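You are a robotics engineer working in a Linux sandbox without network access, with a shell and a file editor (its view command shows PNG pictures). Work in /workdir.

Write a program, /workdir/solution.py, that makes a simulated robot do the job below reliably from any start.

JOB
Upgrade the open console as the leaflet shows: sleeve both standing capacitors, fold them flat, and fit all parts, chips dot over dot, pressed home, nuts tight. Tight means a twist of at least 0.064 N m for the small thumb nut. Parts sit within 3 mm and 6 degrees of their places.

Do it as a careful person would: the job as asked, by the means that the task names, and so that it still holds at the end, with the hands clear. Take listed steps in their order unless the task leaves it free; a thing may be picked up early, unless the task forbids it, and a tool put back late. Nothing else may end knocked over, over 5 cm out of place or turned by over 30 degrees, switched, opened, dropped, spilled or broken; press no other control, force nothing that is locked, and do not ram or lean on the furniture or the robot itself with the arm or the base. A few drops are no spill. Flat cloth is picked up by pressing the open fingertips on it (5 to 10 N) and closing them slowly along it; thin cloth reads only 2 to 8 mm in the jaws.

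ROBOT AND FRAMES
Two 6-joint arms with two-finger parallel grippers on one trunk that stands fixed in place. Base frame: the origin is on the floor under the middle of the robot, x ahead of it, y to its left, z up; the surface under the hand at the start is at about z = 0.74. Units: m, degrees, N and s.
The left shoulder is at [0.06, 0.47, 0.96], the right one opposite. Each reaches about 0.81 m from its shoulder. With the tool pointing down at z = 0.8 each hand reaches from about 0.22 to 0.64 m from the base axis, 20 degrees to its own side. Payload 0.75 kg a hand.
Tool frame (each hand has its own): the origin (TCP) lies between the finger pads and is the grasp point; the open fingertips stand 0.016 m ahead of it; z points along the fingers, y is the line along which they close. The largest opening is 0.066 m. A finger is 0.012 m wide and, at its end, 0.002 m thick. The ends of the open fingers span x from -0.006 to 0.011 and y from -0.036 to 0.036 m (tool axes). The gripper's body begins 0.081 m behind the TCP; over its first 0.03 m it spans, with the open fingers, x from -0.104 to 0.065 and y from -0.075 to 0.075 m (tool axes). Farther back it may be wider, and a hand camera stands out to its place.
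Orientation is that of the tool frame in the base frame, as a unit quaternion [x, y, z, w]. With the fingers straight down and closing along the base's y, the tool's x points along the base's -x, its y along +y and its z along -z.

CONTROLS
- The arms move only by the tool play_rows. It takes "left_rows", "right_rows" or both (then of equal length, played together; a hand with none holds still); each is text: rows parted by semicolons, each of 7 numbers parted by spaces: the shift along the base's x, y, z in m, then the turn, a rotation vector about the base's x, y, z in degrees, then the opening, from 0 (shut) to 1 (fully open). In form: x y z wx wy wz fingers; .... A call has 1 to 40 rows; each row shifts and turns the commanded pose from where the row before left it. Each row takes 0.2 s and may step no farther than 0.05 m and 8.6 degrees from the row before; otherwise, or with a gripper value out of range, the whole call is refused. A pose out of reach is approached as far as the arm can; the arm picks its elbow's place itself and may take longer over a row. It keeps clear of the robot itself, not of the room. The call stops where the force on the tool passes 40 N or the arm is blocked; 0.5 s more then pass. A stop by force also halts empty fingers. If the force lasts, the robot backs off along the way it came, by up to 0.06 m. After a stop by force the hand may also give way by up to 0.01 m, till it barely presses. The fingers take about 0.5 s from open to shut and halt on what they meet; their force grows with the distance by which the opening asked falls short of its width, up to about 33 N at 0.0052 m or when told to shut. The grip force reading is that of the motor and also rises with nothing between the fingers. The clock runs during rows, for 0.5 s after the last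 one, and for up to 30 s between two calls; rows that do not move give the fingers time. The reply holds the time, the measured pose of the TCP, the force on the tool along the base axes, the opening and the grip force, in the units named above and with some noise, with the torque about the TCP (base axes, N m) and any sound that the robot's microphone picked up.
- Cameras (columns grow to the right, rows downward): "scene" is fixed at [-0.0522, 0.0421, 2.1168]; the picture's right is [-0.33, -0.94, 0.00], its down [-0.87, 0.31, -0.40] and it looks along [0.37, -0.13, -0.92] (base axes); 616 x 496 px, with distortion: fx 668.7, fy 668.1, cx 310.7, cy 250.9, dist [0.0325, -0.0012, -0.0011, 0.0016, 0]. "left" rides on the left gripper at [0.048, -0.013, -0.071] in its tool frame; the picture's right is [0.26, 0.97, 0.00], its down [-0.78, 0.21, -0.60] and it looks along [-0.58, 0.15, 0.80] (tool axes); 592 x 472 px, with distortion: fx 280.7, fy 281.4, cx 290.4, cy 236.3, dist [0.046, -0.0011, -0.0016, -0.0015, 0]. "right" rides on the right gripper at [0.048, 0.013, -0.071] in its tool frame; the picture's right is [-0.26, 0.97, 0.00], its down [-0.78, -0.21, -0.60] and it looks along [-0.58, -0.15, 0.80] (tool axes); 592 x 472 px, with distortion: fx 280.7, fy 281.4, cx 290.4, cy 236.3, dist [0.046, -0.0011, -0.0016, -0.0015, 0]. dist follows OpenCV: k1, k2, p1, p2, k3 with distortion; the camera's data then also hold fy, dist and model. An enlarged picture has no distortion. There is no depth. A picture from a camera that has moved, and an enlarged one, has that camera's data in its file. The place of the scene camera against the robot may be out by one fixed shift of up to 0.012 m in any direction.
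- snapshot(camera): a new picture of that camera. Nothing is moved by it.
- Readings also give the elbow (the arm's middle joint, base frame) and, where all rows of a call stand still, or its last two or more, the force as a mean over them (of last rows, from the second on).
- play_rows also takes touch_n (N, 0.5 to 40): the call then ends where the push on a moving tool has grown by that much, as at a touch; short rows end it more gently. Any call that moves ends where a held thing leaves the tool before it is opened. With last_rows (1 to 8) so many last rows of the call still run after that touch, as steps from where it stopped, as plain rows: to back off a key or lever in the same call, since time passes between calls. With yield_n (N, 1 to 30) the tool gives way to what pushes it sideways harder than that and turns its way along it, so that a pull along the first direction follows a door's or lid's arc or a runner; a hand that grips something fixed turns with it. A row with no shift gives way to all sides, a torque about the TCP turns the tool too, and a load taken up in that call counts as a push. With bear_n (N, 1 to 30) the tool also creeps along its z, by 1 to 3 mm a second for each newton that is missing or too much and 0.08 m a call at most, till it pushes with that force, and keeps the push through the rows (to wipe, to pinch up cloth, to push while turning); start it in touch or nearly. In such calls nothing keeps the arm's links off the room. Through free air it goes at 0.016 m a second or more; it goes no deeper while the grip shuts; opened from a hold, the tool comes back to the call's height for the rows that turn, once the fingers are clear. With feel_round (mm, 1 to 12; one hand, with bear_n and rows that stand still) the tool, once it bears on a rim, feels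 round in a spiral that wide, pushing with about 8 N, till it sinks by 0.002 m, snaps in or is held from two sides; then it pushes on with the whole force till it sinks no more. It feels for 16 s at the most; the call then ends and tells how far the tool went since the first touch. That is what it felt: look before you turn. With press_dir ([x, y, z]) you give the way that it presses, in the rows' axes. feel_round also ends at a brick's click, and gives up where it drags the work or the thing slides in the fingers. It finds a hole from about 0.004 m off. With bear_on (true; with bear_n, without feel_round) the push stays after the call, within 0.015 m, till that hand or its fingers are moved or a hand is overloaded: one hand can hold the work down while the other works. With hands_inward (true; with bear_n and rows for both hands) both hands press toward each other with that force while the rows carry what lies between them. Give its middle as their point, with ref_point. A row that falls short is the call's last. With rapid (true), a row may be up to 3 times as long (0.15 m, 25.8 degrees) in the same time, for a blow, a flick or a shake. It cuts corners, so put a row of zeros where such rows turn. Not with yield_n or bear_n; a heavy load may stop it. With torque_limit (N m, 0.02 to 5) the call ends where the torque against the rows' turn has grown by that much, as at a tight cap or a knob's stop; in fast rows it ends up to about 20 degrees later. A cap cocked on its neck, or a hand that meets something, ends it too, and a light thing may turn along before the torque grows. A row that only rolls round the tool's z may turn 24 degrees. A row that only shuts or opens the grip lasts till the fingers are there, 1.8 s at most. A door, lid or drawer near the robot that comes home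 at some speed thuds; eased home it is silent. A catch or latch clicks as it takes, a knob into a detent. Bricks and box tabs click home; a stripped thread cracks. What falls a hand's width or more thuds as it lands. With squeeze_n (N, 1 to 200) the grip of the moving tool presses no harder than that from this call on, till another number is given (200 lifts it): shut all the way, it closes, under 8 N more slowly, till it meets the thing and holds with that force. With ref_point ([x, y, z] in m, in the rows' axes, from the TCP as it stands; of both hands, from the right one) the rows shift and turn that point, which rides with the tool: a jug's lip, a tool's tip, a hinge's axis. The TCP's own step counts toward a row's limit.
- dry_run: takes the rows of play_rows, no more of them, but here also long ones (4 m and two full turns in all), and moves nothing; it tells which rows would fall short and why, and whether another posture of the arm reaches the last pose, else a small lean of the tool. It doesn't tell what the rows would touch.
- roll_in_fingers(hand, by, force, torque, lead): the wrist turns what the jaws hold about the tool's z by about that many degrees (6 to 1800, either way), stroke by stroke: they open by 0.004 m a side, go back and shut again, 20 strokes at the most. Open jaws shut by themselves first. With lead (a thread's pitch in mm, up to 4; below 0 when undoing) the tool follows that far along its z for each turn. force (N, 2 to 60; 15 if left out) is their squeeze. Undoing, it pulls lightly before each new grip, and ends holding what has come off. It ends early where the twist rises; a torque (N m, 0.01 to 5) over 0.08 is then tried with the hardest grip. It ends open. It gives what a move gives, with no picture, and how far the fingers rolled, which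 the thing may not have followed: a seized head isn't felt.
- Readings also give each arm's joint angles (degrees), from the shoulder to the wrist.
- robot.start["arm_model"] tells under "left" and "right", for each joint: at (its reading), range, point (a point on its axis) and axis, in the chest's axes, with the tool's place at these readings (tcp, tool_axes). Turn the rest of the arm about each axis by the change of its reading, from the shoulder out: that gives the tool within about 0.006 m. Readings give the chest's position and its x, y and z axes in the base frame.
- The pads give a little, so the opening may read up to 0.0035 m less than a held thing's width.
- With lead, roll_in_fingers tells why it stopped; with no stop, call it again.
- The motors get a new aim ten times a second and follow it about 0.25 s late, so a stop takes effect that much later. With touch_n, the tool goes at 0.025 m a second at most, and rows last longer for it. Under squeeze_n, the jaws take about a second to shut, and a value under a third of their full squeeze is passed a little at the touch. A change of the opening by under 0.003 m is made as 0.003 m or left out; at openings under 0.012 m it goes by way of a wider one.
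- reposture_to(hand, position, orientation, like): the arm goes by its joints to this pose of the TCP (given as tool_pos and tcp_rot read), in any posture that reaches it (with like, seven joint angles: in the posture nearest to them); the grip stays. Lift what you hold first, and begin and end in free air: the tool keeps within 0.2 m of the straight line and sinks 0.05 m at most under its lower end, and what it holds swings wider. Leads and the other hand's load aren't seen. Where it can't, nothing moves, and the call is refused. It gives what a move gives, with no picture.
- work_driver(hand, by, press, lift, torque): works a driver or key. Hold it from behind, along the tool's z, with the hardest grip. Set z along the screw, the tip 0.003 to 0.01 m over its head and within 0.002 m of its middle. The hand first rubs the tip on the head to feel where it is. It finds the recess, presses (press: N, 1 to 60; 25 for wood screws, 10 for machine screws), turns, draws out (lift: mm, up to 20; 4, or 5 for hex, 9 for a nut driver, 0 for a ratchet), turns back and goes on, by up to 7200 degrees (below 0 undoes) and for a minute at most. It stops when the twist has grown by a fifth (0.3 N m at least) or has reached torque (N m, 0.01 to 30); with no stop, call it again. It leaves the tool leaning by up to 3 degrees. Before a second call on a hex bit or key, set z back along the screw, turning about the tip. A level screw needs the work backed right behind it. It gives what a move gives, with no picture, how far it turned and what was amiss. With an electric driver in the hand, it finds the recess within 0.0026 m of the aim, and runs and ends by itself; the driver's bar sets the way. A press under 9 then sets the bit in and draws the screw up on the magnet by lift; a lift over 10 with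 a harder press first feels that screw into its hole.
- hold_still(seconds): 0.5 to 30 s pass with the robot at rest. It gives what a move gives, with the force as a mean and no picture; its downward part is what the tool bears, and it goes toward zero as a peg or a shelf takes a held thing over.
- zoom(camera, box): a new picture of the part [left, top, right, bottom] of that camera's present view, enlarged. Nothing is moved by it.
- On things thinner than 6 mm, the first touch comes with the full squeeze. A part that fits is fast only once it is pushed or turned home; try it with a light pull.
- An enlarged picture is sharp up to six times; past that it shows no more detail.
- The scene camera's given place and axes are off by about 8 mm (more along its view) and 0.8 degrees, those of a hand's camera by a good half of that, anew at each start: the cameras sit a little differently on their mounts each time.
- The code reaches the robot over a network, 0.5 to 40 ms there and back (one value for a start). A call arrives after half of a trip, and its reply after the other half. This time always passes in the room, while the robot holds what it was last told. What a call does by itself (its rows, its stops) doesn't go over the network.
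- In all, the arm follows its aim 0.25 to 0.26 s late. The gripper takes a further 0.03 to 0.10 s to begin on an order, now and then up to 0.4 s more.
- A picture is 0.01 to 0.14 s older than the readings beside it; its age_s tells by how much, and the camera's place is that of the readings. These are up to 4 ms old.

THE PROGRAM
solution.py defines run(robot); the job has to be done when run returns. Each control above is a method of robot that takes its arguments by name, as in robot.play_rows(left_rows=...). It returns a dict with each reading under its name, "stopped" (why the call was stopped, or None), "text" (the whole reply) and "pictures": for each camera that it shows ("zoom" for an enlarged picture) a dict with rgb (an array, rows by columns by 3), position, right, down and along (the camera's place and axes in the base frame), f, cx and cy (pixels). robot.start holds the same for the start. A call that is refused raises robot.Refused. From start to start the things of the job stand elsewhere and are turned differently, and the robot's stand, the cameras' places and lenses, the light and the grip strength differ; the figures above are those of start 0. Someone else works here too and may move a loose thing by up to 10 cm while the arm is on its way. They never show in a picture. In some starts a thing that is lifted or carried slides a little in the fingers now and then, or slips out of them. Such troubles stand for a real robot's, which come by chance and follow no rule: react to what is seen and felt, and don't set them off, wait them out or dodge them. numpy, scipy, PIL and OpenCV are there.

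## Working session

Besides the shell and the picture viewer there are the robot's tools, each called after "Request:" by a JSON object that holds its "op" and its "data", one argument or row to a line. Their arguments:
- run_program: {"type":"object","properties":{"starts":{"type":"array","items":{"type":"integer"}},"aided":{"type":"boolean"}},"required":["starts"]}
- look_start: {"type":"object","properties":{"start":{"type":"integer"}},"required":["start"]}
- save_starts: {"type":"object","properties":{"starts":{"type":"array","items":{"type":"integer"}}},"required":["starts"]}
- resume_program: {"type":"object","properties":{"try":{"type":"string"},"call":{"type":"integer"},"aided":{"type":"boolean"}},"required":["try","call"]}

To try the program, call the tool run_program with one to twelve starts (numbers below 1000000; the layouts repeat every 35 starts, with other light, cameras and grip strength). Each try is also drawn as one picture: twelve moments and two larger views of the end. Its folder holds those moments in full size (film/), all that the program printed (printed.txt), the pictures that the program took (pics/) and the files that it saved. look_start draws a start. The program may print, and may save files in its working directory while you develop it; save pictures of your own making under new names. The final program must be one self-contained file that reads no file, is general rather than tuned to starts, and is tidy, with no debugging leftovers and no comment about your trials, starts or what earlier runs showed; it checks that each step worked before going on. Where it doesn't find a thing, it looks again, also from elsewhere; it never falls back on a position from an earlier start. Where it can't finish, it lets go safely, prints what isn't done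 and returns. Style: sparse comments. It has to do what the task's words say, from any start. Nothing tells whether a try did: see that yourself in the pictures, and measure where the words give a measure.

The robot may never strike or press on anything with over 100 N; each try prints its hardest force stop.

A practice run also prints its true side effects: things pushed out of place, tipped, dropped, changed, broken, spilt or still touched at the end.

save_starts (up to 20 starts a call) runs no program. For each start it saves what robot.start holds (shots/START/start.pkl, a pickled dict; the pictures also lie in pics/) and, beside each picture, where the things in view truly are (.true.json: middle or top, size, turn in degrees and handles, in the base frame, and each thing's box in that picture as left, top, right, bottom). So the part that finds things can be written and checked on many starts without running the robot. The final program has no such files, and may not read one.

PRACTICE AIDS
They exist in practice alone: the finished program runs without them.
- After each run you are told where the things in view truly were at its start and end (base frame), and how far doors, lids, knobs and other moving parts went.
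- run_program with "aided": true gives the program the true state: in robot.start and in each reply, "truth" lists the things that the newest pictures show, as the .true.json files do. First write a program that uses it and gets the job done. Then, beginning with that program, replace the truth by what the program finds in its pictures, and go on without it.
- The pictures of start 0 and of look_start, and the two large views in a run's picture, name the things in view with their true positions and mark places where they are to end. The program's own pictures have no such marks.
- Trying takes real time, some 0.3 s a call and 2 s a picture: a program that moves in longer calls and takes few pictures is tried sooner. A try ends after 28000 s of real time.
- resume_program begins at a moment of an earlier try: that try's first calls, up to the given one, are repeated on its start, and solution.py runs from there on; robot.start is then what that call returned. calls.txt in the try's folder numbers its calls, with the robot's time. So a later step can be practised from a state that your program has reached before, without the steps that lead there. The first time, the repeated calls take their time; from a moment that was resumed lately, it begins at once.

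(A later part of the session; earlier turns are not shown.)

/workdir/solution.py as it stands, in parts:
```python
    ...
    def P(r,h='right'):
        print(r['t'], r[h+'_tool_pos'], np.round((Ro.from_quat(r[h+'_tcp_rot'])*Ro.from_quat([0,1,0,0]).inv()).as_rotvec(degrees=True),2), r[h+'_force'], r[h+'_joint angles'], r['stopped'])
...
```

```bash
cd /workdir; head -105 runs/003_start0/printed.txt | cut -c1-260 | sed 's/ None$//'
```

```text
/workdir/runs/003_start0 ['.link', 'solution.py', 'printed.txt', 'pics'] True 2
0.0 [0.3745, -0.4026, 1.0038] [-0.23  0.46  0.11] [0.2, -0.3, -0.4] [12.1, -5.6, 0.0, 107.3, -0.1, 78.9, 12.0]
(0.05, 0.15, -0.15) (0, 0, 0) 6 1.68s -> 1.8 [0.4197, -0.2574, 0.856] [-0.46  0.8   0.  ] [-6.5, -3.8, 0.8] [30.6, 22.0, 0.0, 100.3, -0.1, 58.7, 30.6]
t: 1.8
left_tool_pos: [0.3495, 0.0535, 0.9636]
left_tcp_rot: [0.001, 1.0, 0.004, -0.005]
left_force: [-2.9, 2.7, -1.0]
left_ft_torque: [-0.14, -0.17, -0.01]
left_finger_gap: 0.066
left_gripper_force: 0.0
left_joint angles: [55.1, 32.2, 0.0, 61.4, 0.2, 87.1, 55.0]
left_elbow: [0.18, 0.2979, 1.182]
right_tool_pos: [0.4197, -0.2574, 0.856]
right_tcp_rot: [0.0, 1.0, -0.004, -0.007]
right_force: [-6.5, -3.8, 0.8]
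right_ft_torque: [-0.11, 0.23, -0.01]
right_finger_gap: 0.066
right_gripper_force: 0.1
right_joint angles: [30.6, 22.0, 0.0, 100.3, -0.1, 58.7, 30.6]
right_elbow: [0.204, -0.385, 1.2161]
right joints allow a turn about the tool's z of: [140.0, -200.0]
chest position: [0.0001, 0.0, 0.96]
chest axes: [[1.0, 0.0, 0.0], [0.0, 1.0, 0.0], [0.0, 0.0, 1.0]] dict_keys(['stopped', 'text', 't', 'left_tool_pos', 'left_tcp_rot', 'left_force', 'left_ft_torque', 'left_finger_gap', 'left_gripper_force', 'left_joint angles', 'left_elbow', 'right_tool_pos', 'r
(0, 0, 0) (0, 0, 0) 1 0.64s -> 2.5 [0.4205, -0.2565, 0.8557] [-0.46  0.69  0.11] [-7.7, -5.2, 1.8] [30.7, 22.2, 0.0, 100.1, -0.1, 58.7, 30.6]
(0, 0, 0) (0, 0, 0) 1 0.92s -> 3.2 [0.4206, -0.2563, 0.8558] [-0.46  0.69  0.11] [-7.2, -4.2, 0.9] [30.7, 22.2, 0.0, 100.1, -0.1, 58.7, 30.6]
(0, 0, 0) (0, 0, 0) 1 0.75s -> 4.0 [0.4208, -0.2562, 0.8559] [-0.46  0.69  0.11] [-5.6, -4.2, 1.1] [30.7, 22.2, 0.0, 100.0, -0.1, 58.7, 30.6]
7.5 [0.4213, -0.2557, 0.8556] [-0.46  0.57  0.11] [-4.0, -3.7, 1.8] [30.7, 22.2, 0.0, 99.9, -0.1, 58.6, 30.6]
[0.001, 0, 0] (0, 0, 0) 1 1.52s -> 8.2 [0.4211, -0.2557, 0.8549] [-0.46  0.57  0.11] [-7.0, -4.6, 1.3] [30.7, 22.4, 0.0, 99.9, -0.1, 58.6, 30.6]
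[0.001, 0, 0] (0, 0, 0) 1 0.72s -> 8.9 [0.4221, -0.255, 0.8545] [-0.46  0.57  0.11] [-8.9, -5.2, 0.5] [30.7, 22.6, 0.0, 99.6, -0.1, 58.6, 30.6]
[0.001, 0, 0] (0, 0, 0) 1 0.78s -> 9.6 [0.4223, -0.255, 0.8539] [-0.46  0.57  0.11] [-7.1, -3.9, 1.3] [30.7, 22.7, 0.0, 99.6, -0.1, 58.6, 30.6]
[0.001, 0, 0] (0, 0, 0) 1 0.66s -> 10.4 [0.4233, -0.2546, 0.8538] [-0.46  0.57  0.11] [-8.3, -4.7, 0.6] [30.7, 22.8, 0.0, 99.4, -0.1, 58.6, 30.6]
[0.001, 0, 0] (0, 0, 0) 1 0.71s -> 11.1 [0.4246, -0.254, 0.8537] [-0.34  0.46  0.11] [-8.6, -4.5, -0.4] [30.7, 23.0, 0.0, 99.1, -0.1, 58.6, 30.6]
[0.001, 0, 0] (0, 0, 0) 1 0.65s -> 11.8 [0.4268, -0.2535, 0.8536] [-0.34  0.34  0.11] [-10.0, -5.4, 0.6] [30.6, 23.3, 0.0, 98.7, -0.1, 58.6, 30.5]
[0.001, 0, 0] (0, 0, 0) 1 0.66s -> 12.5 [0.4272, -0.2536, 0.8534] [-0.34  0.34  0.11] [-9.8, -4.3, 0.4] [30.6, 23.3, 0.0, 98.6, -0.1, 58.6, 30.5]
[0.001, 0, 0] (0, 0, 0) 1 1.38s -> 13.2 [0.4283, -0.2537, 0.8542] [-0.34  0.34  0.11] [-9.6, -4.4, 0.1] [30.5, 23.4, 0.0, 98.3, -0.1, 58.8, 30.4]
[0.001, 0, 0] (0, 0, 0) 1 0.65s -> 14.0 [0.4293, -0.2536, 0.8537] [-0.34  0.34  0.11] [-9.6, -4.6, 0.1] [30.4, 23.6, 0.0, 98.1, -0.1, 58.9, 30.4]
[0.001, 0, 0] (0, 0, 0) 1 0.64s -> 14.7 [0.4304, -0.2535, 0.8536] [-0.34  0.34  0.11] [-9.6, -4.6, 0.1] [30.4, 23.8, 0.0, 97.9, -0.1, 58.9, 30.3]
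[-0.001, 0, 0] (0, 0, 0) 1 0.68s -> 15.4 [0.4305, -0.2535, 0.8536] [-0.34  0.34  0.11] [-4.2, -2.0, 1.1] [30.4, 23.8, 0.0, 97.8, -0.1, 58.9, 30.3]
[-0.001, 0, 0] (0, 0, 0) 1 0.65s -> 16.1 [0.4306, -0.2535, 0.8536] [-0.34  0.34  0.11] [-2.1, -1.2, 0.5] [30.4, 23.8, 0.0, 97.8, -0.1, 58.9, 30.3]
[-0.001, 0, 0] (0, 0, 0) 1 0.71s -> 16.9 [0.4305, -0.2535, 0.8536] [-0.34  0.34  0.11] [1.0, -0.1, 1.6] [30.4, 23.8, 0.0, 97.8, -0.1, 58.9, 30.3]
[-0.001, 0, 0] (0, 0, 0) 1 0.68s -> 17.6 [0.4296, -0.254, 0.8526] [-0.46  0.57  0.11] [5.4, 2.0, 1.3] [30.4, 23.8, 0.0, 98.0, -0.1, 58.9, 30.3]
[-0.001, 0, 0] (0, 0, 0) 1 1.43s -> 18.3 [0.4294, -0.254, 0.8525] [-0.46  0.57  0.11] [5.4, 2.0, 1.9] [30.4, 23.8, 0.0, 98.0, -0.1, 58.9, 30.3]
[-0.001, 0, 0] (0, 0, 0) 1 0.82s -> 19.0 [0.428, -0.2546, 0.8512] [-0.57  0.69  0.  ] [5.4, 3.7, 3.0] [30.4, 23.8, 0.0, 98.3, -0.1, 58.8, 30.4]
[-0.001, 0, 0] (0, 0, 0) 1 0.78s -> 19.7 [0.4267, -0.2552, 0.8499] [-0.69  0.92  0.  ] [6.6, 3.4, 0.4] [30.4, 23.8, 0.0, 98.6, -0.1, 58.7, 30.4]
[-0.001, 0, 0] (0, 0, 0) 1 0.80s -> 20.4 [0.4255, -0.2549, 0.8493] [-0.69  1.03  0.11] [6.5, 2.6, 0.1] [30.5, 23.8, 0.0, 98.8, -0.1, 58.7, 30.5]
[-0.001, 0, 0] (0, 0, 0) 1 0.67s -> 21.2 [0.4242, -0.2548, 0.8481] [-0.8   1.15  0.11] [6.3, 3.0, 0.9] [30.6, 23.8, 0.0, 99.0, -0.1, 58.6, 30.6]
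[-0.001, 0, 0] (0, 0, 0) 1 0.70s -> 21.9 [0.423, -0.2549, 0.8475] [-0.92  1.26  0.11] [8.4, 4.3, -0.7] [30.7, 23.8, 0.0, 99.2, -0.1, 58.5, 30.7]
[0, 0.001, 0] (0, 0, 0) 1 0.68s -> 22.6 [0.4221, -0.2541, 0.8471] [-0.92  1.26  0.11] [7.8, 3.7, -1.1] [30.8, 23.8, 0.0, 99.3, -0.1, 58.4, 30.8]
[0, 0.001, 0] (0, 0, 0) 1 1.30s -> 23.3 [0.4218, -0.2536, 0.8471] [-0.92  1.26  0.11] [2.4, 1.1, -1.1] [30.9, 23.8, 0.0, 99.3, -0.1, 58.4, 30.9]
[0, 0.001, 0] (0, 0, 0) 1 0.65s -> 24.1 [0.4215, -0.253, 0.8472] [-0.92  1.26  0.11] [2.6, 0.8, -1.4] [31.0, 23.8, 0.0, 99.3, -0.1, 58.4, 31.0]
[0, 0.001, 0] (0, 0, 0) 1 0.69s -> 24.8 [0.421, -0.2519, 0.8472] [-0.92  1.26  0.11] [-1.5, -0.9, -1.8] [31.2, 23.8, 0.0, 99.3, -0.1, 58.4, 31.2]
[0, 0.001, 0] (0, 0, 0) 1 0.63s -> 25.5 [0.4206, -0.2512, 0.8474] [-0.92  1.26  0.11] [-3.7, -3.3, -2.5] [31.3, 23.8, 0.0, 99.3, -0.1, 58.4, 31.2]
[0, 0.001, 0] (0, 0, 0) 1 0.74s -> 26.2 [0.4204, -0.2504, 0.8476] [-0.92  1.15  0.11] [-4.0, -3.0, -1.4] [31.4, 23.7, 0.0, 99.2, -0.1, 58.5, 31.4]
[0, 0.001, 0] (0, 0, 0) 1 0.66s -> 26.9 [0.4202, -0.2499, 0.8477] [-0.8   1.15  0.11] [-3.9, -3.3, -1.1] [31.5, 23.7, 0.0, 99.2, -0.1, 58.5, 31.5]
[0, 0.001, 0] (0, 0, 0) 1 0.62s -> 27.7 [0.4206, -0.2482, 0.8486] [-0.69  0.92  0.  ] [-5.7, -4.3, -1.5] [31.7, 23.7, 0.0, 99.0, -0.1, 58.5, 31.6]
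[0, 0.001, 0] (0, 0, 0) 1 1.25s -> 28.4 [0.4211, -0.2473, 0.8493] [-0.69  0.8   0.  ] [-6.0, -4.8, -1.6] [31.7, 23.7, 0.0, 98.8, -0.1, 58.5, 31.7]
[0, 0.001, 0] (0, 0, 0) 1 0.70s -> 29.1 [0.4219, -0.2461, 0.8502] [-0.57  0.69  0.  ] [-6.5, -5.6, -1.0] [31.8, 23.8, 0.0, 98.6, -0.1, 58.6, 31.8]
[0, -0.001, 0] (0, 0, 0) 1 0.72s -> 29.8 [0.422, -0.2459, 0.8503] [-0.57  0.69  0.11] [-6.0, -4.2, -1.6] [31.8, 23.8, 0.0, 98.6, -0.1, 58.6, 31.8]
[0, -0.001, 0] (0, 0, 0) 1 0.78s -> 30.6 [0.4221, -0.2459, 0.8504] [-0.57  0.69  0.11] [-2.1, -1.0, -0.1] [31.8, 23.8, 0.0, 98.6, -0.1, 58.6, 31.8]
[0, -0.001, 0] (0, 0, 0) 1 0.78s -> 31.3 [0.4221, -0.2459, 0.8504] [-0.57  0.69  0.11] [0.6, 0.9, 0.6] [31.8, 23.8, 0.0, 98.5, -0.1, 58.6, 31.8]
[0, -0.001, 0] (0, 0, 0) 1 0.83s -> 32.0 [0.4222, -0.2461, 0.8504] [-0.57  0.69  0.11] [3.7, 2.5, 0.1] [31.8, 23.8, 0.0, 98.6, -0.1, 58.6, 31.7]
[0, -0.001, 0] (0, 0, 0) 1 0.89s -> 32.7 [0.4225, -0.247, 0.8504] [-0.57  0.69  0.11] [5.1, 4.3, -0.1] [31.7, 23.8, 0.0, 98.6, -0.1, 58.6, 31.6]
[0, -0.001, 0] (0, 0, 0) 1 1.40s -> 33.5 [0.4223, -0.2483, 0.8503] [-0.57  0.8   0.11] [4.4, 4.2, -0.2] [31.5, 23.7, 0.0, 98.7, -0.1, 58.6, 31.5]
[0, -0.001, 0] (0, 0, 0) 1 0.80s -> 34.2 [0.4223, -0.2491, 0.8494] [-0.69  0.92  0.11] [5.0, 4.4, 0.6] [31.4, 23.7, 0.0, 98.8, -0.1, 58.6, 31.3]
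[0, -0.001, 0] (0, 0, 0) 1 0.82s -> 34.9 [0.4215, -0.2506, 0.8481] [-0.8   1.03  0.11] [5.9, 5.0, -0.4] [31.3, 23.7, 0.0, 99.1, -0.1, 58.5, 31.2]
[0, -0.001, 0] (0, 0, 0) 1 0.65s -> 35.6 [0.4218, -0.2512, 0.8482] [-0.8   1.03  0.11] [4.5, 2.7, 0.9] [31.2, 23.7, 0.0, 99.1, -0.2, 58.5, 31.1]
[0, -0.001, 0] (0, 0, 0) 1 0.74s -> 36.3 [0.4217, -0.2526, 0.8479] [-0.8   1.15  0.11] [6.5, 4.7, -0.4] [31.1, 23.7, 0.0, 99.2, -0.2, 58.5, 31.0]
[0, 0, 0.001] (0, 0, 0) 1 0.75s -> 37.1 [0.4214, -0.2528, 0.8478] [-0.92  1.15  0.11] [7.0, 4.5, -0.7] [31.1, 23.7, 0.0, 99.3, -0.2, 58.4, 31.0]
[0, 0, 0.001] (0, 0, 0) 1 0.65s -> 37.8 [0.4214, -0.2529, 0.8477] [-0.92  1.15  0.11] [5.7, 4.4, -2.0] [31.1, 23.7, 0.0, 99.3, -0.2, 58.4, 31.0]
[0, 0, 0.001] (0, 0, 0) 1 1.23s -> 38.5 [0.4213, -0.253, 0.8478] [-0.92  1.15  0.11] [5.2, 3.8, -2.6] [31.1, 23.7, 0.0, 99.3, -0.2, 58.5, 31.0]
[0, 0, 0.001] (0, 0, 0) 1 0.66s -> 39.2 [0.421, -0.2536, 0.8477] [-1.03  1.26  0.11] [2.5, 2.9, -2.1] [31.0, 23.7, 0.0, 99.3, -0.2, 58.7, 30.9]
[0, 0, 0.001] (0, 0, 0) 1 0.67s -> 39.9 [0.4206, -0.2539, 0.8479] [-1.03  1.37  0.11] [3.1, 1.6, -3.3] [31.0, 23.7, 0.0, 99.3, -0.2, 58.8, 30.9]
[0, 0, 0.001] (0, 0, 0) 1 0.63s -> 40.7 [0.4202, -0.2541, 0.848] [-1.15  1.49  0.11] [4.0, 3.5, -4.0] [31.0, 23.6, 0.0, 99.3, -0.2, 58.9, 30.9]
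[0, 0, 0.001] (0, 0, 0) 1 0.77s -> 41.4 [0.4197, -0.2545, 0.8482] [-1.26  1.72  0.11] [2.3, 1.2, -4.4] [31.0, 23.6, 0.0, 99.3, -0.2, 59.1, 30.9]
[0, 0, 0.001] (0, 0, 0) 1 0.66s -> 42.1 [0.4197, -0.2545, 0.8484] [-1.26  1.72  0.11] [2.3, 2.3, -4.8] [31.0, 23.6, 0.0, 99.3, -0.2, 59.2, 30.9]
[0, 0, 0.001] (0, 0, 0) 1 0.74s -> 42.8 [0.4192, -0.255, 0.8491] [-1.26  1.83  0.11] [-0.1, 0.5, -5.3] [31.0, 23.5, 0.0, 99.3, -0.2, 59.4, 30.9]
[0, 0, 0.001] (0, 0, 0) 1 1.45s -> 43.5 [0.4186, -0.2551, 0.8501] [-1.26  1.95  0.11] [0.6, -0.1, -5.7] [31.0, 23.4, 0.0, 99.3, -0.2, 59.6, 30.9]
[0, 0, -0.001] (0, 0, 0) 1 0.84s -> 44.3 [0.4188, -0.255, 0.8504] [-1.26  1.83  0.11] [2.3, 2.9, -3.8] [31.0, 23.4, 0.0, 99.3, -0.2, 59.6, 30.9]
[0, 0, -0.001] (0, 0, 0) 1 0.84s -> 45.0 [0.4189, -0.255, 0.8505] [-1.26  1.83  0.11] [2.4, 2.4, -1.6] [31.0, 23.4, 0.0, 99.3, -0.2, 59.6, 30.9]
[0, 0, -0.001] (0, 0, 0) 1 0.84s -> 45.7 [0.4198, -0.2548, 0.8505] [-1.26  1.72  0.11] [2.7, 1.7, -2.2] [31.0, 23.3, 0.0, 99.2, -0.2, 59.5, 30.9]
[0, 0, -0.001] (0, 0, 0) 1 0.80s -> 46.4 [0.4201, -0.2546, 0.8507] [-1.15  1.6   0.11] [1.0, 1.6, -1.5] [31.0, 23.3, 0.0, 99.2, -0.2, 59.4, 30.9]
[0, 0, -0.001] (0, 0, 0) 1 0.62s -> 47.1 [0.4204, -0.2542, 0.8509] [-1.03  1.37  0.11] [3.0, 2.7, -1.9] [31.0, 23.3, 0.0, 99.2, -0.2, 59.2, 30.9]
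[0, 0, -0.001] (0, 0, 0) 1 0.87s -> 47.9 [0.4209, -0.254, 0.851] [-1.03  1.26  0.11] [3.9, 1.9, -1.3] [31.0, 23.3, 0.0, 99.2, -0.2, 59.1, 30.9]
[0, 0, -0.001] (0, 0, 0) 1 1.42s -> 48.6 [0.4214, -0.2537, 0.8508] [-0.92  1.15  0.11] [4.2, 3.3, -0.5] [31.0, 23.3, 0.0, 99.3, -0.2, 58.9, 30.9]
[0, 0, -0.001] (0, 0, 0) 1 0.66s -> 49.3 [0.4218, -0.2535, 0.8507] [-0.8   1.03  0.11] [5.6, 3.2, 0.2] [31.0, 23.3, 0.0, 99.3, -0.2, 58.8, 30.9]
[0, 0, -0.001] (0, 0, 0) 1 0.59s -> 50.0 [0.4222, -0.2535, 0.8507] [-0.8   0.92  0.11] [3.6, 2.5, 0.6] [31.0, 23.3, 0.0, 99.3, -0.2, 58.7, 30.9]
[0, 0, -0.001] (0, 0, 0) 1 0.75s -> 50.8 [0.4227, -0.2532, 0.8508] [-0.69  0.8   0.11] [6.1, 3.1, 1.2] [31.0, 23.3, 0.0, 99.3, -0.2, 58.5, 30.9]
(0, 0, 0) [0.7, 0, 0] 1 0.65s -> 51.5 [0.4224, -0.2527, 0.85] [-0.23  0.92  0.23] [6.3, 4.9, 1.6] [30.8, 23.3, 0.0, 99.5, 0.4, 58.2, 30.3]
(0, 0, 0) [0.7, 0, 0] 1 0.65s -> 52.2 [0.4227, -0.2535, 0.8486] [0.57 1.03 0.34] [5.5, 4.8, 0.7] [30.3, 23.3, 0.0, 99.8, 1.3, 57.6, 29.3]
(0, 0, 0) [0.7, 0, 0] 1 0.65s -> 53.0 [0.4223, -0.2538, 0.8464] [ 1.26  1.15 -0.11] [6.7, 4.3, -0.5] [30.1, 23.3, 0.0, 100.4, 1.9, 56.8, 29.1]
(0, 0, 0) [0.7, 0, 0] 1 1.28s -> 53.7 [0.4223, -0.2534, 0.8454] [1.72 1.15 0.11] [7.8, 4.5, -1.8] [29.9, 23.2, 0.0, 100.6, 2.4, 56.3, 28.5]
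(0, 0, 0) [0.7, 0, 0] 1 0.68s -> 54.5 [0.4219, -0.2528, 0.8448] [2.06 1.15 0.23] [8.2, 6.2, -1.2] [29.8, 23.2, 0.0, 100.8, 2.9, 56.0, 27.9]
(0, 0, 0) [-0.7, 0, 0] 1 0.80s -> 55.2 [0.421, -0.2537, 0.8448] [1.83 1.37 0.23] [2.0, 1.6, -2.8] [29.8, 23.2, 0.0, 100.8, 2.9, 56.3, 27.9]
(0, 0, 0) [-0.7, 0, 0] 1 0.73s -> 55.9 [0.4211, -0.2554, 0.8449] [1.49 1.37 0.23] [1.7, -0.3, -3.7] [29.8, 23.2, 0.0, 100.8, 2.4, 56.5, 28.2]
(0, 0, 0) [-0.7, 0, 0] 1 0.74s -> 56.6 [0.4205, -0.2558, 0.8461] [0.57 1.38 0.11] [-4.2, -3.3, -2.4] [30.2, 23.2, 0.0, 100.5, 1.4, 57.2, 29.3]
(0, 0, 0) [-0.7, 0, 0] 1 0.66s -> 57.3 [0.4207, -0.2566, 0.8461] [0.11 1.15 0.  ] [-4.0, -2.0, -3.0] [30.3, 23.2, 0.0, 100.5, 0.8, 57.4, 29.8]
(0, 0, 0) [-0.7, 0, 0] 1 0.75s -> 58.1 [0.4207, -0.2559, 0.8479] [-0.69  1.03 -0.11] [-3.6, -2.9, -2.4] [30.7, 23.2, 0.0, 100.1, 0.0, 57.9, 30.8]
(0, 0, 0) [0, 0.7, 0] 1 1.40s -> 58.8 [0.4203, -0.2556, 0.8495] [-0.69  1.26 -0.23] [-5.8, -4.3, -0.8] [30.7, 23.2, 0.0, 99.8, 0.1, 58.6, 30.7]
(0, 0, 0) [0, 0.7, 0] 1 0.69s -> 59.6 [0.4216, -0.2537, 0.853] [-0.34  1.72 -0.11] [-7.9, -5.2, -0.3] [30.6, 23.2, 0.0, 99.0, 0.7, 59.5, 30.2]
(0, 0, 0) [0, 0.7, 0] 1 0.81s -> 60.3 [0.4214, -0.254, 0.8538] [-0.34  2.18  0.11] [-9.2, -5.4, -0.9] [30.5, 23.3, 0.0, 98.5, 0.9, 60.3, 29.9]
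(0, 0, 0) [0, 0.7, 0] 1 0.80s -> 61.0 [0.421, -0.2538, 0.8533] [-0.46  2.75  0.23] [-9.2, -4.9, 0.1] [30.4, 23.7, 0.0, 98.1, 1.2, 61.0, 29.6]
(0, 0, 0) [0, 0.7, 0] 1 0.82s -> 61.8 [0.4208, -0.2535, 0.854] [-0.34  3.67  0.34] [-8.5, -4.4, -0.6] [30.2, 24.1, 0.0, 97.4, 1.8, 62.0, 29.0]
(0, 0, 0) [0, -0.7, 0] 1 0.80s -> 62.5 [0.4217, -0.2546, 0.854] [-0.57  3.67  0.34] [-6.1, -4.2, 1.6] [30.2, 24.1, 0.0, 97.3, 1.5, 62.1, 29.1]
(0, 0, 0) [0, -0.7, 0] 1 0.84s -> 63.2 [0.424, -0.2545, 0.8528] [-0.57  2.75 -0.23] [5.0, 1.8, 1.6] [30.2, 24.1, 0.0, 97.5, 1.0, 61.1, 29.9]
(0, 0, 0) [0, -0.7, 0] 1 1.26s -> 63.9 [0.4241, -0.2541, 0.8505] [-0.69  2.18  0.11] [6.0, 2.7, 0.4] [30.4, 24.1, 0.0, 98.0, 0.5, 60.1, 30.0]
```

```bash
cd /workdir; python3 - <<'E'
import pickle,numpy as np
for s in range(0,20,3):
    d=pickle.load(open(f'shots/{s}/start.pkl','rb'))
    for h in ('left','right'):
        m=d['arm_model'][h]; P=np.array(m['point'])
        print(s,h,d['chest position'],d['chest axes'][0],P[1],np.linalg.norm(P[3]-P[1]).round(4),np.linalg.norm(P[5]-P[3]).round(4),np.linalg.norm(P[5]-m['tcp']).round(4), np.round(np.degrees(np.arccos((P[3]-P[1])[2]/np.linalg.norm(P[3]-P[1])))-m['at'][1],2))
    for c in ('left','right'):
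        from scipy.spatial.transform import Rotation as Ro
        p=d['pictures'][c]; R=Ro.from_quat(d[c+'_tcp_rot']).as_matrix()
        print('   ',(R.T@(p['position']-d[c+'_tool_pos'])).round(4),(R.T@p['right']).round(3),(R.T@p['along']).round(3),p['f'],p['cx'],p['cy'],p.get('dist'), p.keys() if s==0 else '')
E
mkdir -p dev; cat > dev/k0.py <<'E'
import numpy as np, pickle, json
from scipy.spatial.transform import Rotation as Ro
def Rx(a): c,s=np.cos(a),np.sin(a); return np.array([[1,0,0],[0,c,-s],[0,s,c]])
def Ry(a): c,s=np.cos(a),np.sin(a); return np.array([[c,0,s],[0,1,0],[-s,0,c]])
def Rz(a): c,s=np.cos(a),np.sin(a); return np.array([[c,-s,0],[s,c,0],[0,0,1]])
def T(R=np.eye(3),p=(0,0,0)):
    M=np.eye(4);M[:3,:3]=R;M[:3,3]=p;return M
L1,L2,L3,OFF=0.30594,0.3,0.2,np.arctan2(0.06,0.3)
SH={'left':np.array([0.06,0.47,0.96]),'right':np.array([0.06,-0.47,0.96])}
SG={'left':-1,'right':1}
def fk(h,q):
    # q: heading, shoulder, elbow, roll, pitch, roll (own signs)
    R=Rz(q[0]);p=SH[h]+R@Ry(q[1]+OFF)@[0,0,L1]
    R=R@Ry(q[1]+q[2]);p=p+R[:,2]*L2
    R=R@Rz(q[3])@Ry(q[4])@Rz(q[5])
    return T(R,p+R[:,2]*L3)
def ik(h,M,near=None):
    w=M[:3,3]-L3*M[:3,2]-SH[h]
    r=np.hypot(w[0],w[1]);d=np.linalg.norm(w)
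    if d>L1+L2-1e-4: return None
    a=np.arctan2(r,w[2])-np.arccos((L1*L1+d*d-L2*L2)/(2*L1*d))
    b=np.arctan2(r-L1*np.sin(a),w[2]-L1*np.cos(a))
    q0=np.arctan2(w[1],w[0])
    W=(Rz(q0)@Ry(b)).T@M[:3,:3]
    q3=np.arctan2(W[1,2],W[0,2]);q4=np.arccos(np.clip(W[2,2],-1,1));q5=np.arctan2(W[2,1],-W[2,0])
    return np.array([q0,a-OFF,b-a+OFF,q3,q4,q5])
def rd(r,h): return T(Ro.from_quat(r[h+'_tcp_rot']).as_matrix(),r[h+'_tool_pos'])
def rdq(r,h):
    j=np.radians(r[h+'_joint angles']);s=SG[h]
    return np.array([s*j[0],j[1],j[3],s*j[4],j[5],s*j[6]])
class Arm:
    def __init__(s,robot,h):
        s.robot,s.h=robot,h;s.r=robot.start;s.cmd=rd(s.r,h);s.g=1;s.log=[]
    def rows(s,Ms,g=None,**kw):
        if g is not None: s.g=g
        for i in range(0,len(Ms),40):
            out=[]
            for M in Ms[i:i+40]:
                out.append(' '.join(f'{x:.6f}' for x in [*(M[:3,3]-s.cmd[:3,3]),*Ro.from_matrix(M[:3,:3]@s.cmd[:3,:3].T).as_rotvec(degrees=True),s.g]));s.cmd=M
            s.r=s.robot.play_rows(**{s.h+'_rows':';'.join(out)},**kw)
            if s.r['stopped']: print('STOP',s.r['stopped']);break
        return s.r
    def go(s,M,g=None,still=0,v=0.045,**kw):
        d=M[:3,3]-s.cmd[:3,3];w=Ro.from_matrix(M[:3,:3]@s.cmd[:3,:3].T).as_rotvec()
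        n=int(max(np.linalg.norm(d)/v,np.degrees(np.linalg.norm(w))/8.4))+1
        Ms=[T(Ro.from_rotvec(w*k/n).as_matrix()@s.cmd[:3,:3],s.cmd[:3,3]+d*k/n) for k in range(1,n+1)]
        return s.rows(Ms+[M]*still,g,**kw)
    def goq(s,M,g=None,still=0):
        a=ik(s.h,s.cmd);b=ik(s.h,M)
        n=1
        while True:
            Ms=[s.cmd]+[fk(s.h,a+(b-a)*k/n) for k in range(1,n+1)]
            if all(np.linalg.norm(A[:3,3]-B[:3,3])<0.048 and Ro.from_matrix(A[:3,:3]@B[:3,:3].T).magnitude()<0.147 for A,B in zip(Ms,Ms[1:])): break
            n+=1
        return s.rows(Ms[1:]+[M]*still,g)
def camT(p): return T(np.array([p['right'],p['down'],p['along']]).T,p['position'])
def ok(h,M):
    q=ik(h,M)
    return q is not None and q[1]<np.radians(66) and q[2]>np.radians(30) and np.radians(12)<q[4]<np.radians(120) and abs(q[5])<np.radians(168) and abs(q[3])<np.radians(120)
E
python3 - <<'E'
import sys; sys.path.insert(0,'/workdir/dev')
from k0 import *
d=pickle.load(open('/workdir/shots/0/start.pkl','rb'))
for h in ('left','right'):
    print(np.degrees(ik(h,rd(d,h))).round(2), np.degrees(rdq(d,h)).round(2), d['arm_model'][h]['axis'][4:])
E
```

```text
0 left [0.0001, 0.0, 0.96] [1.0, 0.0, 0.0] [0.06 0.47 0.  ] 0.3058 0.3 0.1997 11.23
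0 right [0.0001, 0.0, 0.96] [1.0, 0.0, 0.0] [ 0.06 -0.47  0.  ] 0.3059 0.3 0.1997 11.22
    [ 0.0488 -0.0138 -0.071 ] [0.256 0.967 0.   ] [-0.577  0.153  0.802] 280.7 290.4 236.3 [ 0.046  -0.0011 -0.0016 -0.0015  0.    ] dict_keys(['position', 'right', 'down', 'along', 'f', 'cx', 'cy', 'fy', 'dist', 'model', 'age_s', 'rgb'])
    [ 0.0476  0.0113 -0.0709] [-0.258  0.966 -0.001] [-0.576 -0.153  0.803] 280.7 290.4 236.3 [ 0.046  -0.0011 -0.0016 -0.0015  0.    ] dict_keys(['position', 'right', 'down', 'along', 'f', 'cx', 'cy', 'fy', 'dist', 'model', 'age_s', 'rgb'])
3 left [0.0001, 0.0001, 0.96] [1.0, 0.0, 0.0] [0.06 0.47 0.  ] 0.3058 0.3 0.1997 11.22
3 right [0.0001, 0.0001, 0.96] [1.0, 0.0, 0.0] [ 0.06 -0.47  0.  ] 0.3058 0.3 0.1997 11.23
    [ 0.0484 -0.0118 -0.0711] [ 0.256  0.967 -0.001] [-0.576  0.154  0.803] 280.7 290.4 236.3 [ 0.046  -0.0011 -0.0016 -0.0015  0.    ] 
    [ 0.0493  0.0129 -0.0709] [-0.257  0.966 -0.002] [-0.575 -0.151  0.804] 280.7 290.4 236.3 [ 0.046  -0.0011 -0.0016 -0.0015  0.    ] 
6 left [-0.0002, -0.0001, 0.9601] [1.0, 0.0, 0.0] [0.06 0.47 0.  ] 0.3058 0.3 0.1997 11.23
6 right [-0.0002, -0.0001, 0.9601] [1.0, 0.0, 0.0] [ 0.06 -0.47  0.  ] 0.3058 0.3 0.1997 12.27
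    [ 0.0489 -0.0127 -0.0712] [ 0.257  0.967 -0.001] [-0.574  0.153  0.804] 280.7 290.4 236.3 [ 0.046  -0.0011 -0.0016 -0.0015  0.    ] 
    [ 0.0487  0.0119 -0.0707] [-0.256  0.967  0.   ] [-0.575 -0.153  0.804] 280.7 290.4 236.3 [ 0.046  -0.0011 -0.0016 -0.0015  0.    ] 
9 left [0.0001, -0.0001, 0.96] [1.0, 0.0004, 0.0] [0.06 0.47 0.  ] 0.3059 0.2999 0.1997 11.24
9 right [0.0001, -0.0001, 0.96] [1.0, 0.0004, 0.0] [ 0.06 -0.47  0.  ] 0.3059 0.3 0.1998 11.23
    [ 0.0475 -0.0111 -0.071 ] [ 0.255  0.967 -0.   ] [-0.577  0.153  0.803] 280.7 290.4 236.3 [ 0.046  -0.0011 -0.0016 -0.0015  0.    ] 
    [ 0.049   0.0143 -0.0707] [-0.256  0.967 -0.001] [-0.578 -0.152  0.801] 280.7 290.4 236.3 [ 0.046  -0.0011 -0.0016 -0.0015  0.    ] 
12 left [0.0, -0.0001, 0.96] [1.0, 0.0, 0.0] [0.06 0.47 0.  ] 0.3059 0.3 0.1997 11.22
12 right [0.0, -0.0001, 0.96] [1.0, 0.0, 0.0] [ 0.06 -0.47  0.  ] 0.3059 0.3 0.1998 11.22
    [ 0.0458 -0.0108 -0.0683] [0.255 0.967 0.002] [-0.577  0.151  0.803] 280.7 290.4 236.3 [ 0.046  -0.0011 -0.0016 -0.0015  0.    ] 
    [ 0.0493  0.0137 -0.0708] [-0.257  0.967  0.002] [-0.577 -0.154  0.802] 280.7 290.4 236.3 [ 0.046  -0.0011 -0.0016 -0.0015  0.    ] 
15 left [-0.0, -0.0, 0.9601] [1.0, 0.0004, 0.0] [0.06 0.47 0.  ] 0.3058 0.3 0.1997 11.23
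15 right [-0.0, -0.0, 0.9601] [1.0, 0.0004, 0.0] [ 0.06 -0.47  0.  ] 0.3058 0.3 0.1997 11.23
    [ 0.049  -0.0117 -0.0713] [ 0.255  0.967 -0.   ] [-0.576  0.152  0.803] 280.7 290.4 236.3 [ 0.046  -0.0011 -0.0016 -0.0015  0.    ] 
    [ 0.0494  0.0125 -0.0709] [-0.256  0.967 -0.   ] [-0.576 -0.152  0.803] 280.7 290.4 236.3 [ 0.046  -0.0011 -0.0016 -0.0015  0.    ] 
18 left [0.0001, 0.0002, 0.96] [1.0, 0.0, 0.0] [0.06 0.47 0.  ] 0.3058 0.3001 0.1997 11.23
18 right [0.0001, 0.0002, 0.96] [1.0, 0.0, 0.0] [ 0.06 -0.47  0.  ] 0.3058 0.3 0.1997 11.23
    [ 0.0495 -0.0123 -0.0712] [ 0.255  0.967 -0.001] [-0.577  0.153  0.803] 280.7 290.4 236.3 [ 0.046  -0.0011 -0.0016 -0.0015  0.    ] 
    [ 0.05    0.0116 -0.0703] [-0.257  0.966 -0.001] [-0.577 -0.153  0.802] 280.7 290.4 236.3 [ 0.046  -0.0011 -0.0016 -0.0015  0.    ] 
[-5.513e+01  3.211e+01  6.147e+01 -5.000e-02  8.715e+01 -5.501e+01] [-55.1  32.2  61.4  -0.1  87.1 -55. ] [[-0.5707, 0.8187, 0.0631], [0.8203, 0.5719, -0.0016], [0.0087, -0.0098, 0.9999]]
[ 12.18  -5.76 107.44  -0.13  78.82  12.09] [ 1.210e+01 -5.600e+00  1.073e+02 -1.000e-01  7.890e+01  1.200e+01] [[0.9573, 0.2058, -0.2029], [-0.2104, 0.9776, -0.001], [-0.0101, -0.0032, -0.9999]]
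```

```bash
cd /workdir; sed -i 's/L1,L2,L3,OFF=.*/L1,L2,L3,OFF=0.30585,0.3,0.1997,np.radians(11.227)/' dev/k0.py
cat >> dev/k0.py <<'E'
import cv2,time
HAND=np.array([[x,y,z] for x in(-.104,.065) for y in(-.075,.075) for z in(-.081,-.13)]+[[0,y,.016] for y in(-.036,.036)])
def proj(p,X):
    c=(np.atleast_2d(X)-p['position'])@np.array([p['right'],p['down'],p['along']]).T
    return c[:,:2]/c[:,2:]*p['f']+[p['cx'],p['cy']]
class Rec:
    def __init__(s,robot): s.robot=robot;s.items=[]
    def shot(s,cam,tag,r,box=None):
        z=s.robot.zoom(camera=cam,box=[int(round(b)) for b in box]) if box is not None else s.robot.snapshot(camera=cam)
        p=list(z['pictures'].values())[0]
        s.items.append(dict(cam=cam,tag=tag,n=s.robot._n if isinstance(s.robot._n,int) else None,pic={k:v for k,v in p.items()},r={k:v for k,v in r.items() if k not in('text','pictures','truth')},truth=z.get('truth')))
        return p
    def save(s): pickle.dump(s.items,open('rec.pkl','wb'))
def boxat(u,zoom,W=592,H=472):
    w,h=W/zoom,H/zoom
    l=np.clip(u[0]-w/2,0,W-w);t=np.clip(u[1]-h/2,0,H-h)
    return [l,t,l+w,t+h]
def views(h,TC,X,dist,rng,n=3000,pix=(296,125),zmin=0.805,el=(40,88),az=None):
    out=[]
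    ray=np.array([(pix[0]-290)/281,(pix[1]-236)/281,1]);ray/=np.linalg.norm(ray)
    for i in range(n):
        e=np.radians(rng.uniform(*el));a=rng.uniform(-np.pi,np.pi)
        d=-np.array([np.cos(e)*np.cos(a),np.cos(e)*np.sin(a),np.sin(e)])
        R=Ro.from_rotvec(d*rng.uniform(-np.pi,np.pi)).as_matrix()@Ro.align_vectors([d],[ray])[0].as_matrix()
        M=T(R,X-d*dist)@np.linalg.inv(TC)
        P=HAND@M[:3,:3].T+M[:3,3]
        if P[:,2].min()<zmin or (P[:,0]-0.4*(P[:,2]-0.74)).max()>0.62 or M[2,2]>-0.6 or not ok(h,M): continue
        if abs(ik(h,M)[3])>1.0 or abs(ik(h,M)[5])>2.4: continue
        out.append((M,d))
    return out
def spread(vs,k):
    sel=[min(vs,key=lambda v:v[1][2])]
    while len(sel)<k: sel.append(max(vs,key=lambda v:min(np.linalg.norm(v[1]-u[1]) for u in sel)))
    return [v[0] for v in sel]
def up(M,dz): N=M.copy();N[2,3]+=dz;return N
E
cat > solution.py <<'E'
import sys; sys.path.insert(0,'/workdir/dev')
from k0 import *
import os
def run(robot):
    t0=time.time(); print('begin',time.strftime('%X'))
    A={h:Arm(robot,h) for h in SH}; rec=Rec(robot); rng=np.random.default_rng(1)
    TC={h:np.linalg.inv(rd(robot.start,h))@camT(robot.start['pictures'][h]) for h in SH}
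    for h in SH:
        u,s,v=np.linalg.svd(TC[h][:3,:3]);TC[h][:3,:3]=u@v
    park={h:T(Rz(SG[h]*0.0)@Ry(np.pi),[0.33,-SG[h]*0.47,1.0]) for h in SH}
    for h in SH: A[h].goq(park[h])
    truth=robot.snapshot(camera='scene')['truth']
    things=[t for t in truth if 'yaw' in t]
    B=np.array([t for t in things if t['name']=='open console'][0]['centre'])
    sc=robot.start['pictures']['scene']
    for dx in (-0.045,0.045):
        for dy in (-0.08,0,0.08):
            rec.shot('scene','board',A['left'].r,boxat(proj(sc,B+[dx,dy,0])[0],6,616,496))
    for h in SH:
        a=A[h]
        for k in range(3):
            X=B+[[-0.04,0.04,0][k],-SG[h]*[0.07,0.07,0][k],0]
            for M in spread(views(h,TC[h],X,0.17,rng,zmin=0.83,el=(50,88)),2):
                a.goq(up(M,0.02));r=a.goq(M,still=3)
                p=rec.shot(h,'boardfull',r,[0,0,592,472])
                p=rec.shot(h,'boardzoom',r,[148,10,444,246])
        done=set()
        for t in sorted(things,key=lambda t:abs(t['centre'][1])):
            X=np.array(t['centre'])
            if t['name']=='open console' or (X[1]>-0.05)!=(h=='left') or t['name'] in done: continue
            done.add(t['name'])
            big=max(t['size'])
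            vs=views(h,TC[h],X,0.15,rng,zmin=0.81,el=(30,88))
            if len(vs)<3: continue
            for k,M in enumerate(spread(vs,3)):
                a.goq(up(a.cmd,0.04)) if k==0 else None
                a.goq(up(M,0.03));r=a.goq(M,still=2)
                pp=dict(zip(('right','down','along'),(rd(r,h)@TC[h])[:3,:3].T),position=(rd(r,h)@TC[h])[:3,3],f=281,cx=290,cy=236)
                rec.shot(h,t['name'],r,boxat(proj(pp,X)[0],2 if big>0.07 else 3 if big>0.04 else 4))
        a.goq(up(a.cmd,0.05));a.goq(park[h])
        for g in (1,0.5,0.25,0):
            r=a.rows([a.cmd]*3,g); rec.shot(h,'fingers',r,[0,0,592,472])
        a.rows([a.cmd]*3,1)
    rec.save()
    print('end',time.strftime('%X'),time.time()-t0)
E
```

```text
(no output)
```

Request:
{"op": "run_program", "data": {
  "starts": [8,15,5],
  "aided": true
}}

```text
start 8: the program ran to its end; ended at 204 s after 139 calls; force stops 0; side effects: none; picture: runs/004_start8/film.png
truly, at the start (base frame, m): open console middle [0.425, -0.05, 0.766], turned -90.0 degrees; shrink sleeve middle [0.354, 0.143, 0.749], turned -7.0 degrees; shrink sleeve middle [0.422, 0.255, 0.749], turned 1.0 degrees; nylon spacer middle [0.545, -0.146, 0.751], turned 59.0 degrees; nylon spacer middle [0.265, -0.294, 0.751], turned 86.0 degrees; heat sink middle [0.488, 0.142, 0.757], turned 88.0 degrees; cartridge guide middle [0.505, -0.26, 0.758], turned -90.0 degrees; static memory chip middle [0.411, 0.144, 0.749], turned -153.0 degrees; static memory chip middle [0.286, 0.351, 0.744], turned -129.0 degrees; boot chip middle [0.354, 0.285, 0.749], turned 85.0 degrees; upgrade card middle [0.37, -0.285, 0.761], turned -90.0 degrees; small thumb nut middle [0.304, -0.311, 0.751], turned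 105.0 degrees; small thumb nut middle [0.378, -0.395, 0.751], turned 145.0 degrees; graphics chip middle [0.44, -0.255, 0.757], turned -90.0 degrees; modulator lid middle [0.47, 0.245, 0.757], turned -90.0 degrees; jack block middle [0.507, -0.371, 0.754], turned -38.0 degrees
truly, at the end (base frame, m): open console middle [0.425, -0.05, 0.766], turned -90.0 degrees; shrink sleeve middle [0.354, 0.143, 0.749], turned -7.0 degrees; shrink sleeve middle [0.422, 0.255, 0.749], turned 1.0 degrees; nylon spacer middle [0.545, -0.146, 0.751], turned 59.0 degrees; nylon spacer middle [0.265, -0.294, 0.751], turned 86.0 degrees; heat sink middle [0.488, 0.142, 0.757], turned 88.0 degrees; cartridge guide middle [0.505, -0.26, 0.758], turned -90.0 degrees; static memory chip middle [0.411, 0.144, 0.749], turned -153.0 degrees; static memory chip middle [0.286, 0.351, 0.744], turned -129.0 degrees; boot chip middle [0.354, 0.285, 0.749], turned 85.0 degrees; upgrade card middle [0.37, -0.285, 0.761], turned -90.0 degrees; small thumb nut middle [0.304, -0.311, 0.751], turned 105.0 degrees; small thumb nut middle [0.378, -0.395, 0.751], turned 145.0 degrees; graphics chip middle [0.44, -0.255, 0.757], turned -90.0 degrees; modulator lid middle [0.47, 0.245, 0.757], turned -90.0 degrees; jack block middle [0.507, -0.371, 0.754], turned -38.0 degrees
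begin 13:39:46
end 13:45:16 329.90356063842773

start 15: the program ran to its end; ended at 217 s after 139 calls; force stops 0; side effects: none; picture: runs/004_start15/film.png
truly, at the start (base frame, m): open console middle [0.475, -0.05, 0.766], turned -90.0 degrees; shrink sleeve middle [0.559, 0.153, 0.749], turned -10.0 degrees; shrink sleeve middle [0.361, 0.222, 0.749], turned -3.0 degrees; nylon spacer middle [0.327, -0.071, 0.751], turned -25.0 degrees; heat sink middle [0.278, -0.041, 0.752], turned 88.0 degrees; cartridge guide middle [0.555, -0.26, 0.758], turned -90.0 degrees; static memory chip middle [0.317, 0.153, 0.752], turned -57.0 degrees; static memory chip middle [0.288, 0.293, 0.744], turned 89.0 degrees; boot chip middle [0.414, 0.338, 0.744], turned 161.0 degrees; upgrade card middle [0.363, -0.264, 0.754], turned -20.0 degrees; small thumb nut middle [0.509, -0.289, 0.751], turned 27.0 degrees; small thumb nut middle [0.294, -0.381, 0.747], turned 9.0 degrees; graphics chip middle [0.274, -0.164, 0.744], turned 64.0 degrees; modulator lid middle [0.52, 0.245, 0.757], turned -90.0 degrees; jack block middle [0.476, -0.431, 0.753], turned 90.0 degrees; standing blue capacitor middle [0.477, 0.034, 0.785], turned to 0.0 degrees (shut 0.0, open 90.0)
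truly, at the end (base frame, m): open console middle [0.475, -0.05, 0.766], turned -90.0 degrees; shrink sleeve middle [0.559, 0.153, 0.749], turned -10.0 degrees; shrink sleeve middle [0.361, 0.222, 0.749], turned -3.0 degrees; nylon spacer middle [0.327, -0.071, 0.751], turned -25.0 degrees; nylon spacer middle [0.355, -0.278, 0.751], turned -90.0 degrees; heat sink middle [0.278, -0.041, 0.752], turned 88.0 degrees; cartridge guide middle [0.555, -0.26, 0.758], turned -90.0 degrees; static memory chip middle [0.317, 0.153, 0.752], turned -57.0 degrees; static memory chip middle [0.288, 0.293, 0.744], turned 89.0 degrees; boot chip middle [0.414, 0.338, 0.744], turned 161.0 degrees; upgrade card middle [0.363, -0.264, 0.754], turned -20.0 degrees; small thumb nut middle [0.509, -0.289, 0.751], turned 27.0 degrees; small thumb nut middle [0.294, -0.381, 0.747], turned 9.0 degrees; graphics chip middle [0.274, -0.164, 0.744], turned 64.0 degrees; modulator lid middle [0.52, 0.245, 0.757], turned -90.0 degrees; jack block middle [0.476, -0.431, 0.753], turned 90.0 degrees
truly, parts that move: standing blue capacitor turns from 0 (shut) to 90 (open) degrees: 0 at the start, 0 to 0 on the way, 0 at the end; standing brown capacitor turns from 0 (shut) to 90 (open) degrees: 0 at the start, 0 to 0 on the way, 0 at the end
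begin 13:39:46
end 13:45:29 342.75487542152405

start 5: the program ran to its end; ended at 182 s after 119 calls; force stops 0; side effects: none; picture: runs/004_start5/film.png
truly, at the start (base frame, m): open console middle [0.475, -0.05, 0.766], turned -90.0 degrees; shrink sleeve middle [0.269, 0.058, 0.744], turned -140.0 degrees; shrink sleeve middle [0.307, 0.375, 0.744], turned -85.0 degrees; nylon spacer middle [0.331, -0.118, 0.751], turned 137.0 degrees; nylon spacer middle [0.519, -0.321, 0.751], turned 14.0 degrees; heat sink middle [0.52, 0.155, 0.757], turned -90.0 degrees; cartridge guide middle [0.555, -0.26, 0.758], turned -90.0 degrees; static memory chip middle [0.399, 0.151, 0.749], turned 139.0 degrees; static memory chip middle [0.387, 0.332, 0.744], turned 14.0 degrees; boot chip middle [0.288, 0.254, 0.748], turned 109.0 degrees; upgrade card middle [0.385, -0.321, 0.753], turned -68.0 degrees; small thumb nut middle [0.323, -0.302, 0.751], turned -30.0 degrees; small thumb nut middle [0.498, -0.42, 0.747], turned 14.0 degrees; graphics chip middle [0.278, -0.173, 0.744], turned 94.0 degrees; modulator lid middle [0.52, 0.245, 0.757], turned -90.0 degrees; jack block middle [0.574, -0.437, 0.749], turned -62.0 degrees
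truly, at the end (base frame, m): open console middle [0.475, -0.05, 0.766], turned -90.0 degrees; shrink sleeve middle [0.269, 0.058, 0.744], turned -140.0 degrees; shrink sleeve middle [0.307, 0.375, 0.744], turned -85.0 degrees; nylon spacer middle [0.331, -0.118, 0.751], turned 137.0 degrees; nylon spacer middle [0.519, -0.321, 0.751], turned 14.0 degrees; heat sink middle [0.52, 0.155, 0.757], turned -90.0 degrees; cartridge guide middle [0.555, -0.26, 0.758], turned -90.0 degrees; static memory chip middle [0.399, 0.151, 0.749], turned 139.0 degrees; static memory chip middle [0.387, 0.332, 0.744], turned 14.0 degrees; boot chip middle [0.288, 0.254, 0.748], turned 109.0 degrees; upgrade card middle [0.385, -0.321, 0.753], turned -68.0 degrees; small thumb nut middle [0.323, -0.302, 0.751], turned -30.0 degrees; small thumb nut middle [0.498, -0.42, 0.747], turned 14.0 degrees; graphics chip middle [0.278, -0.173, 0.744], turned 94.0 degrees; modulator lid middle [0.52, 0.245, 0.757], turned -90.0 degrees; jack block middle [0.574, -0.437, 0.749], turned -62.0 degrees
begin 13:39:46
end 13:44:49 302.13363099098206
```

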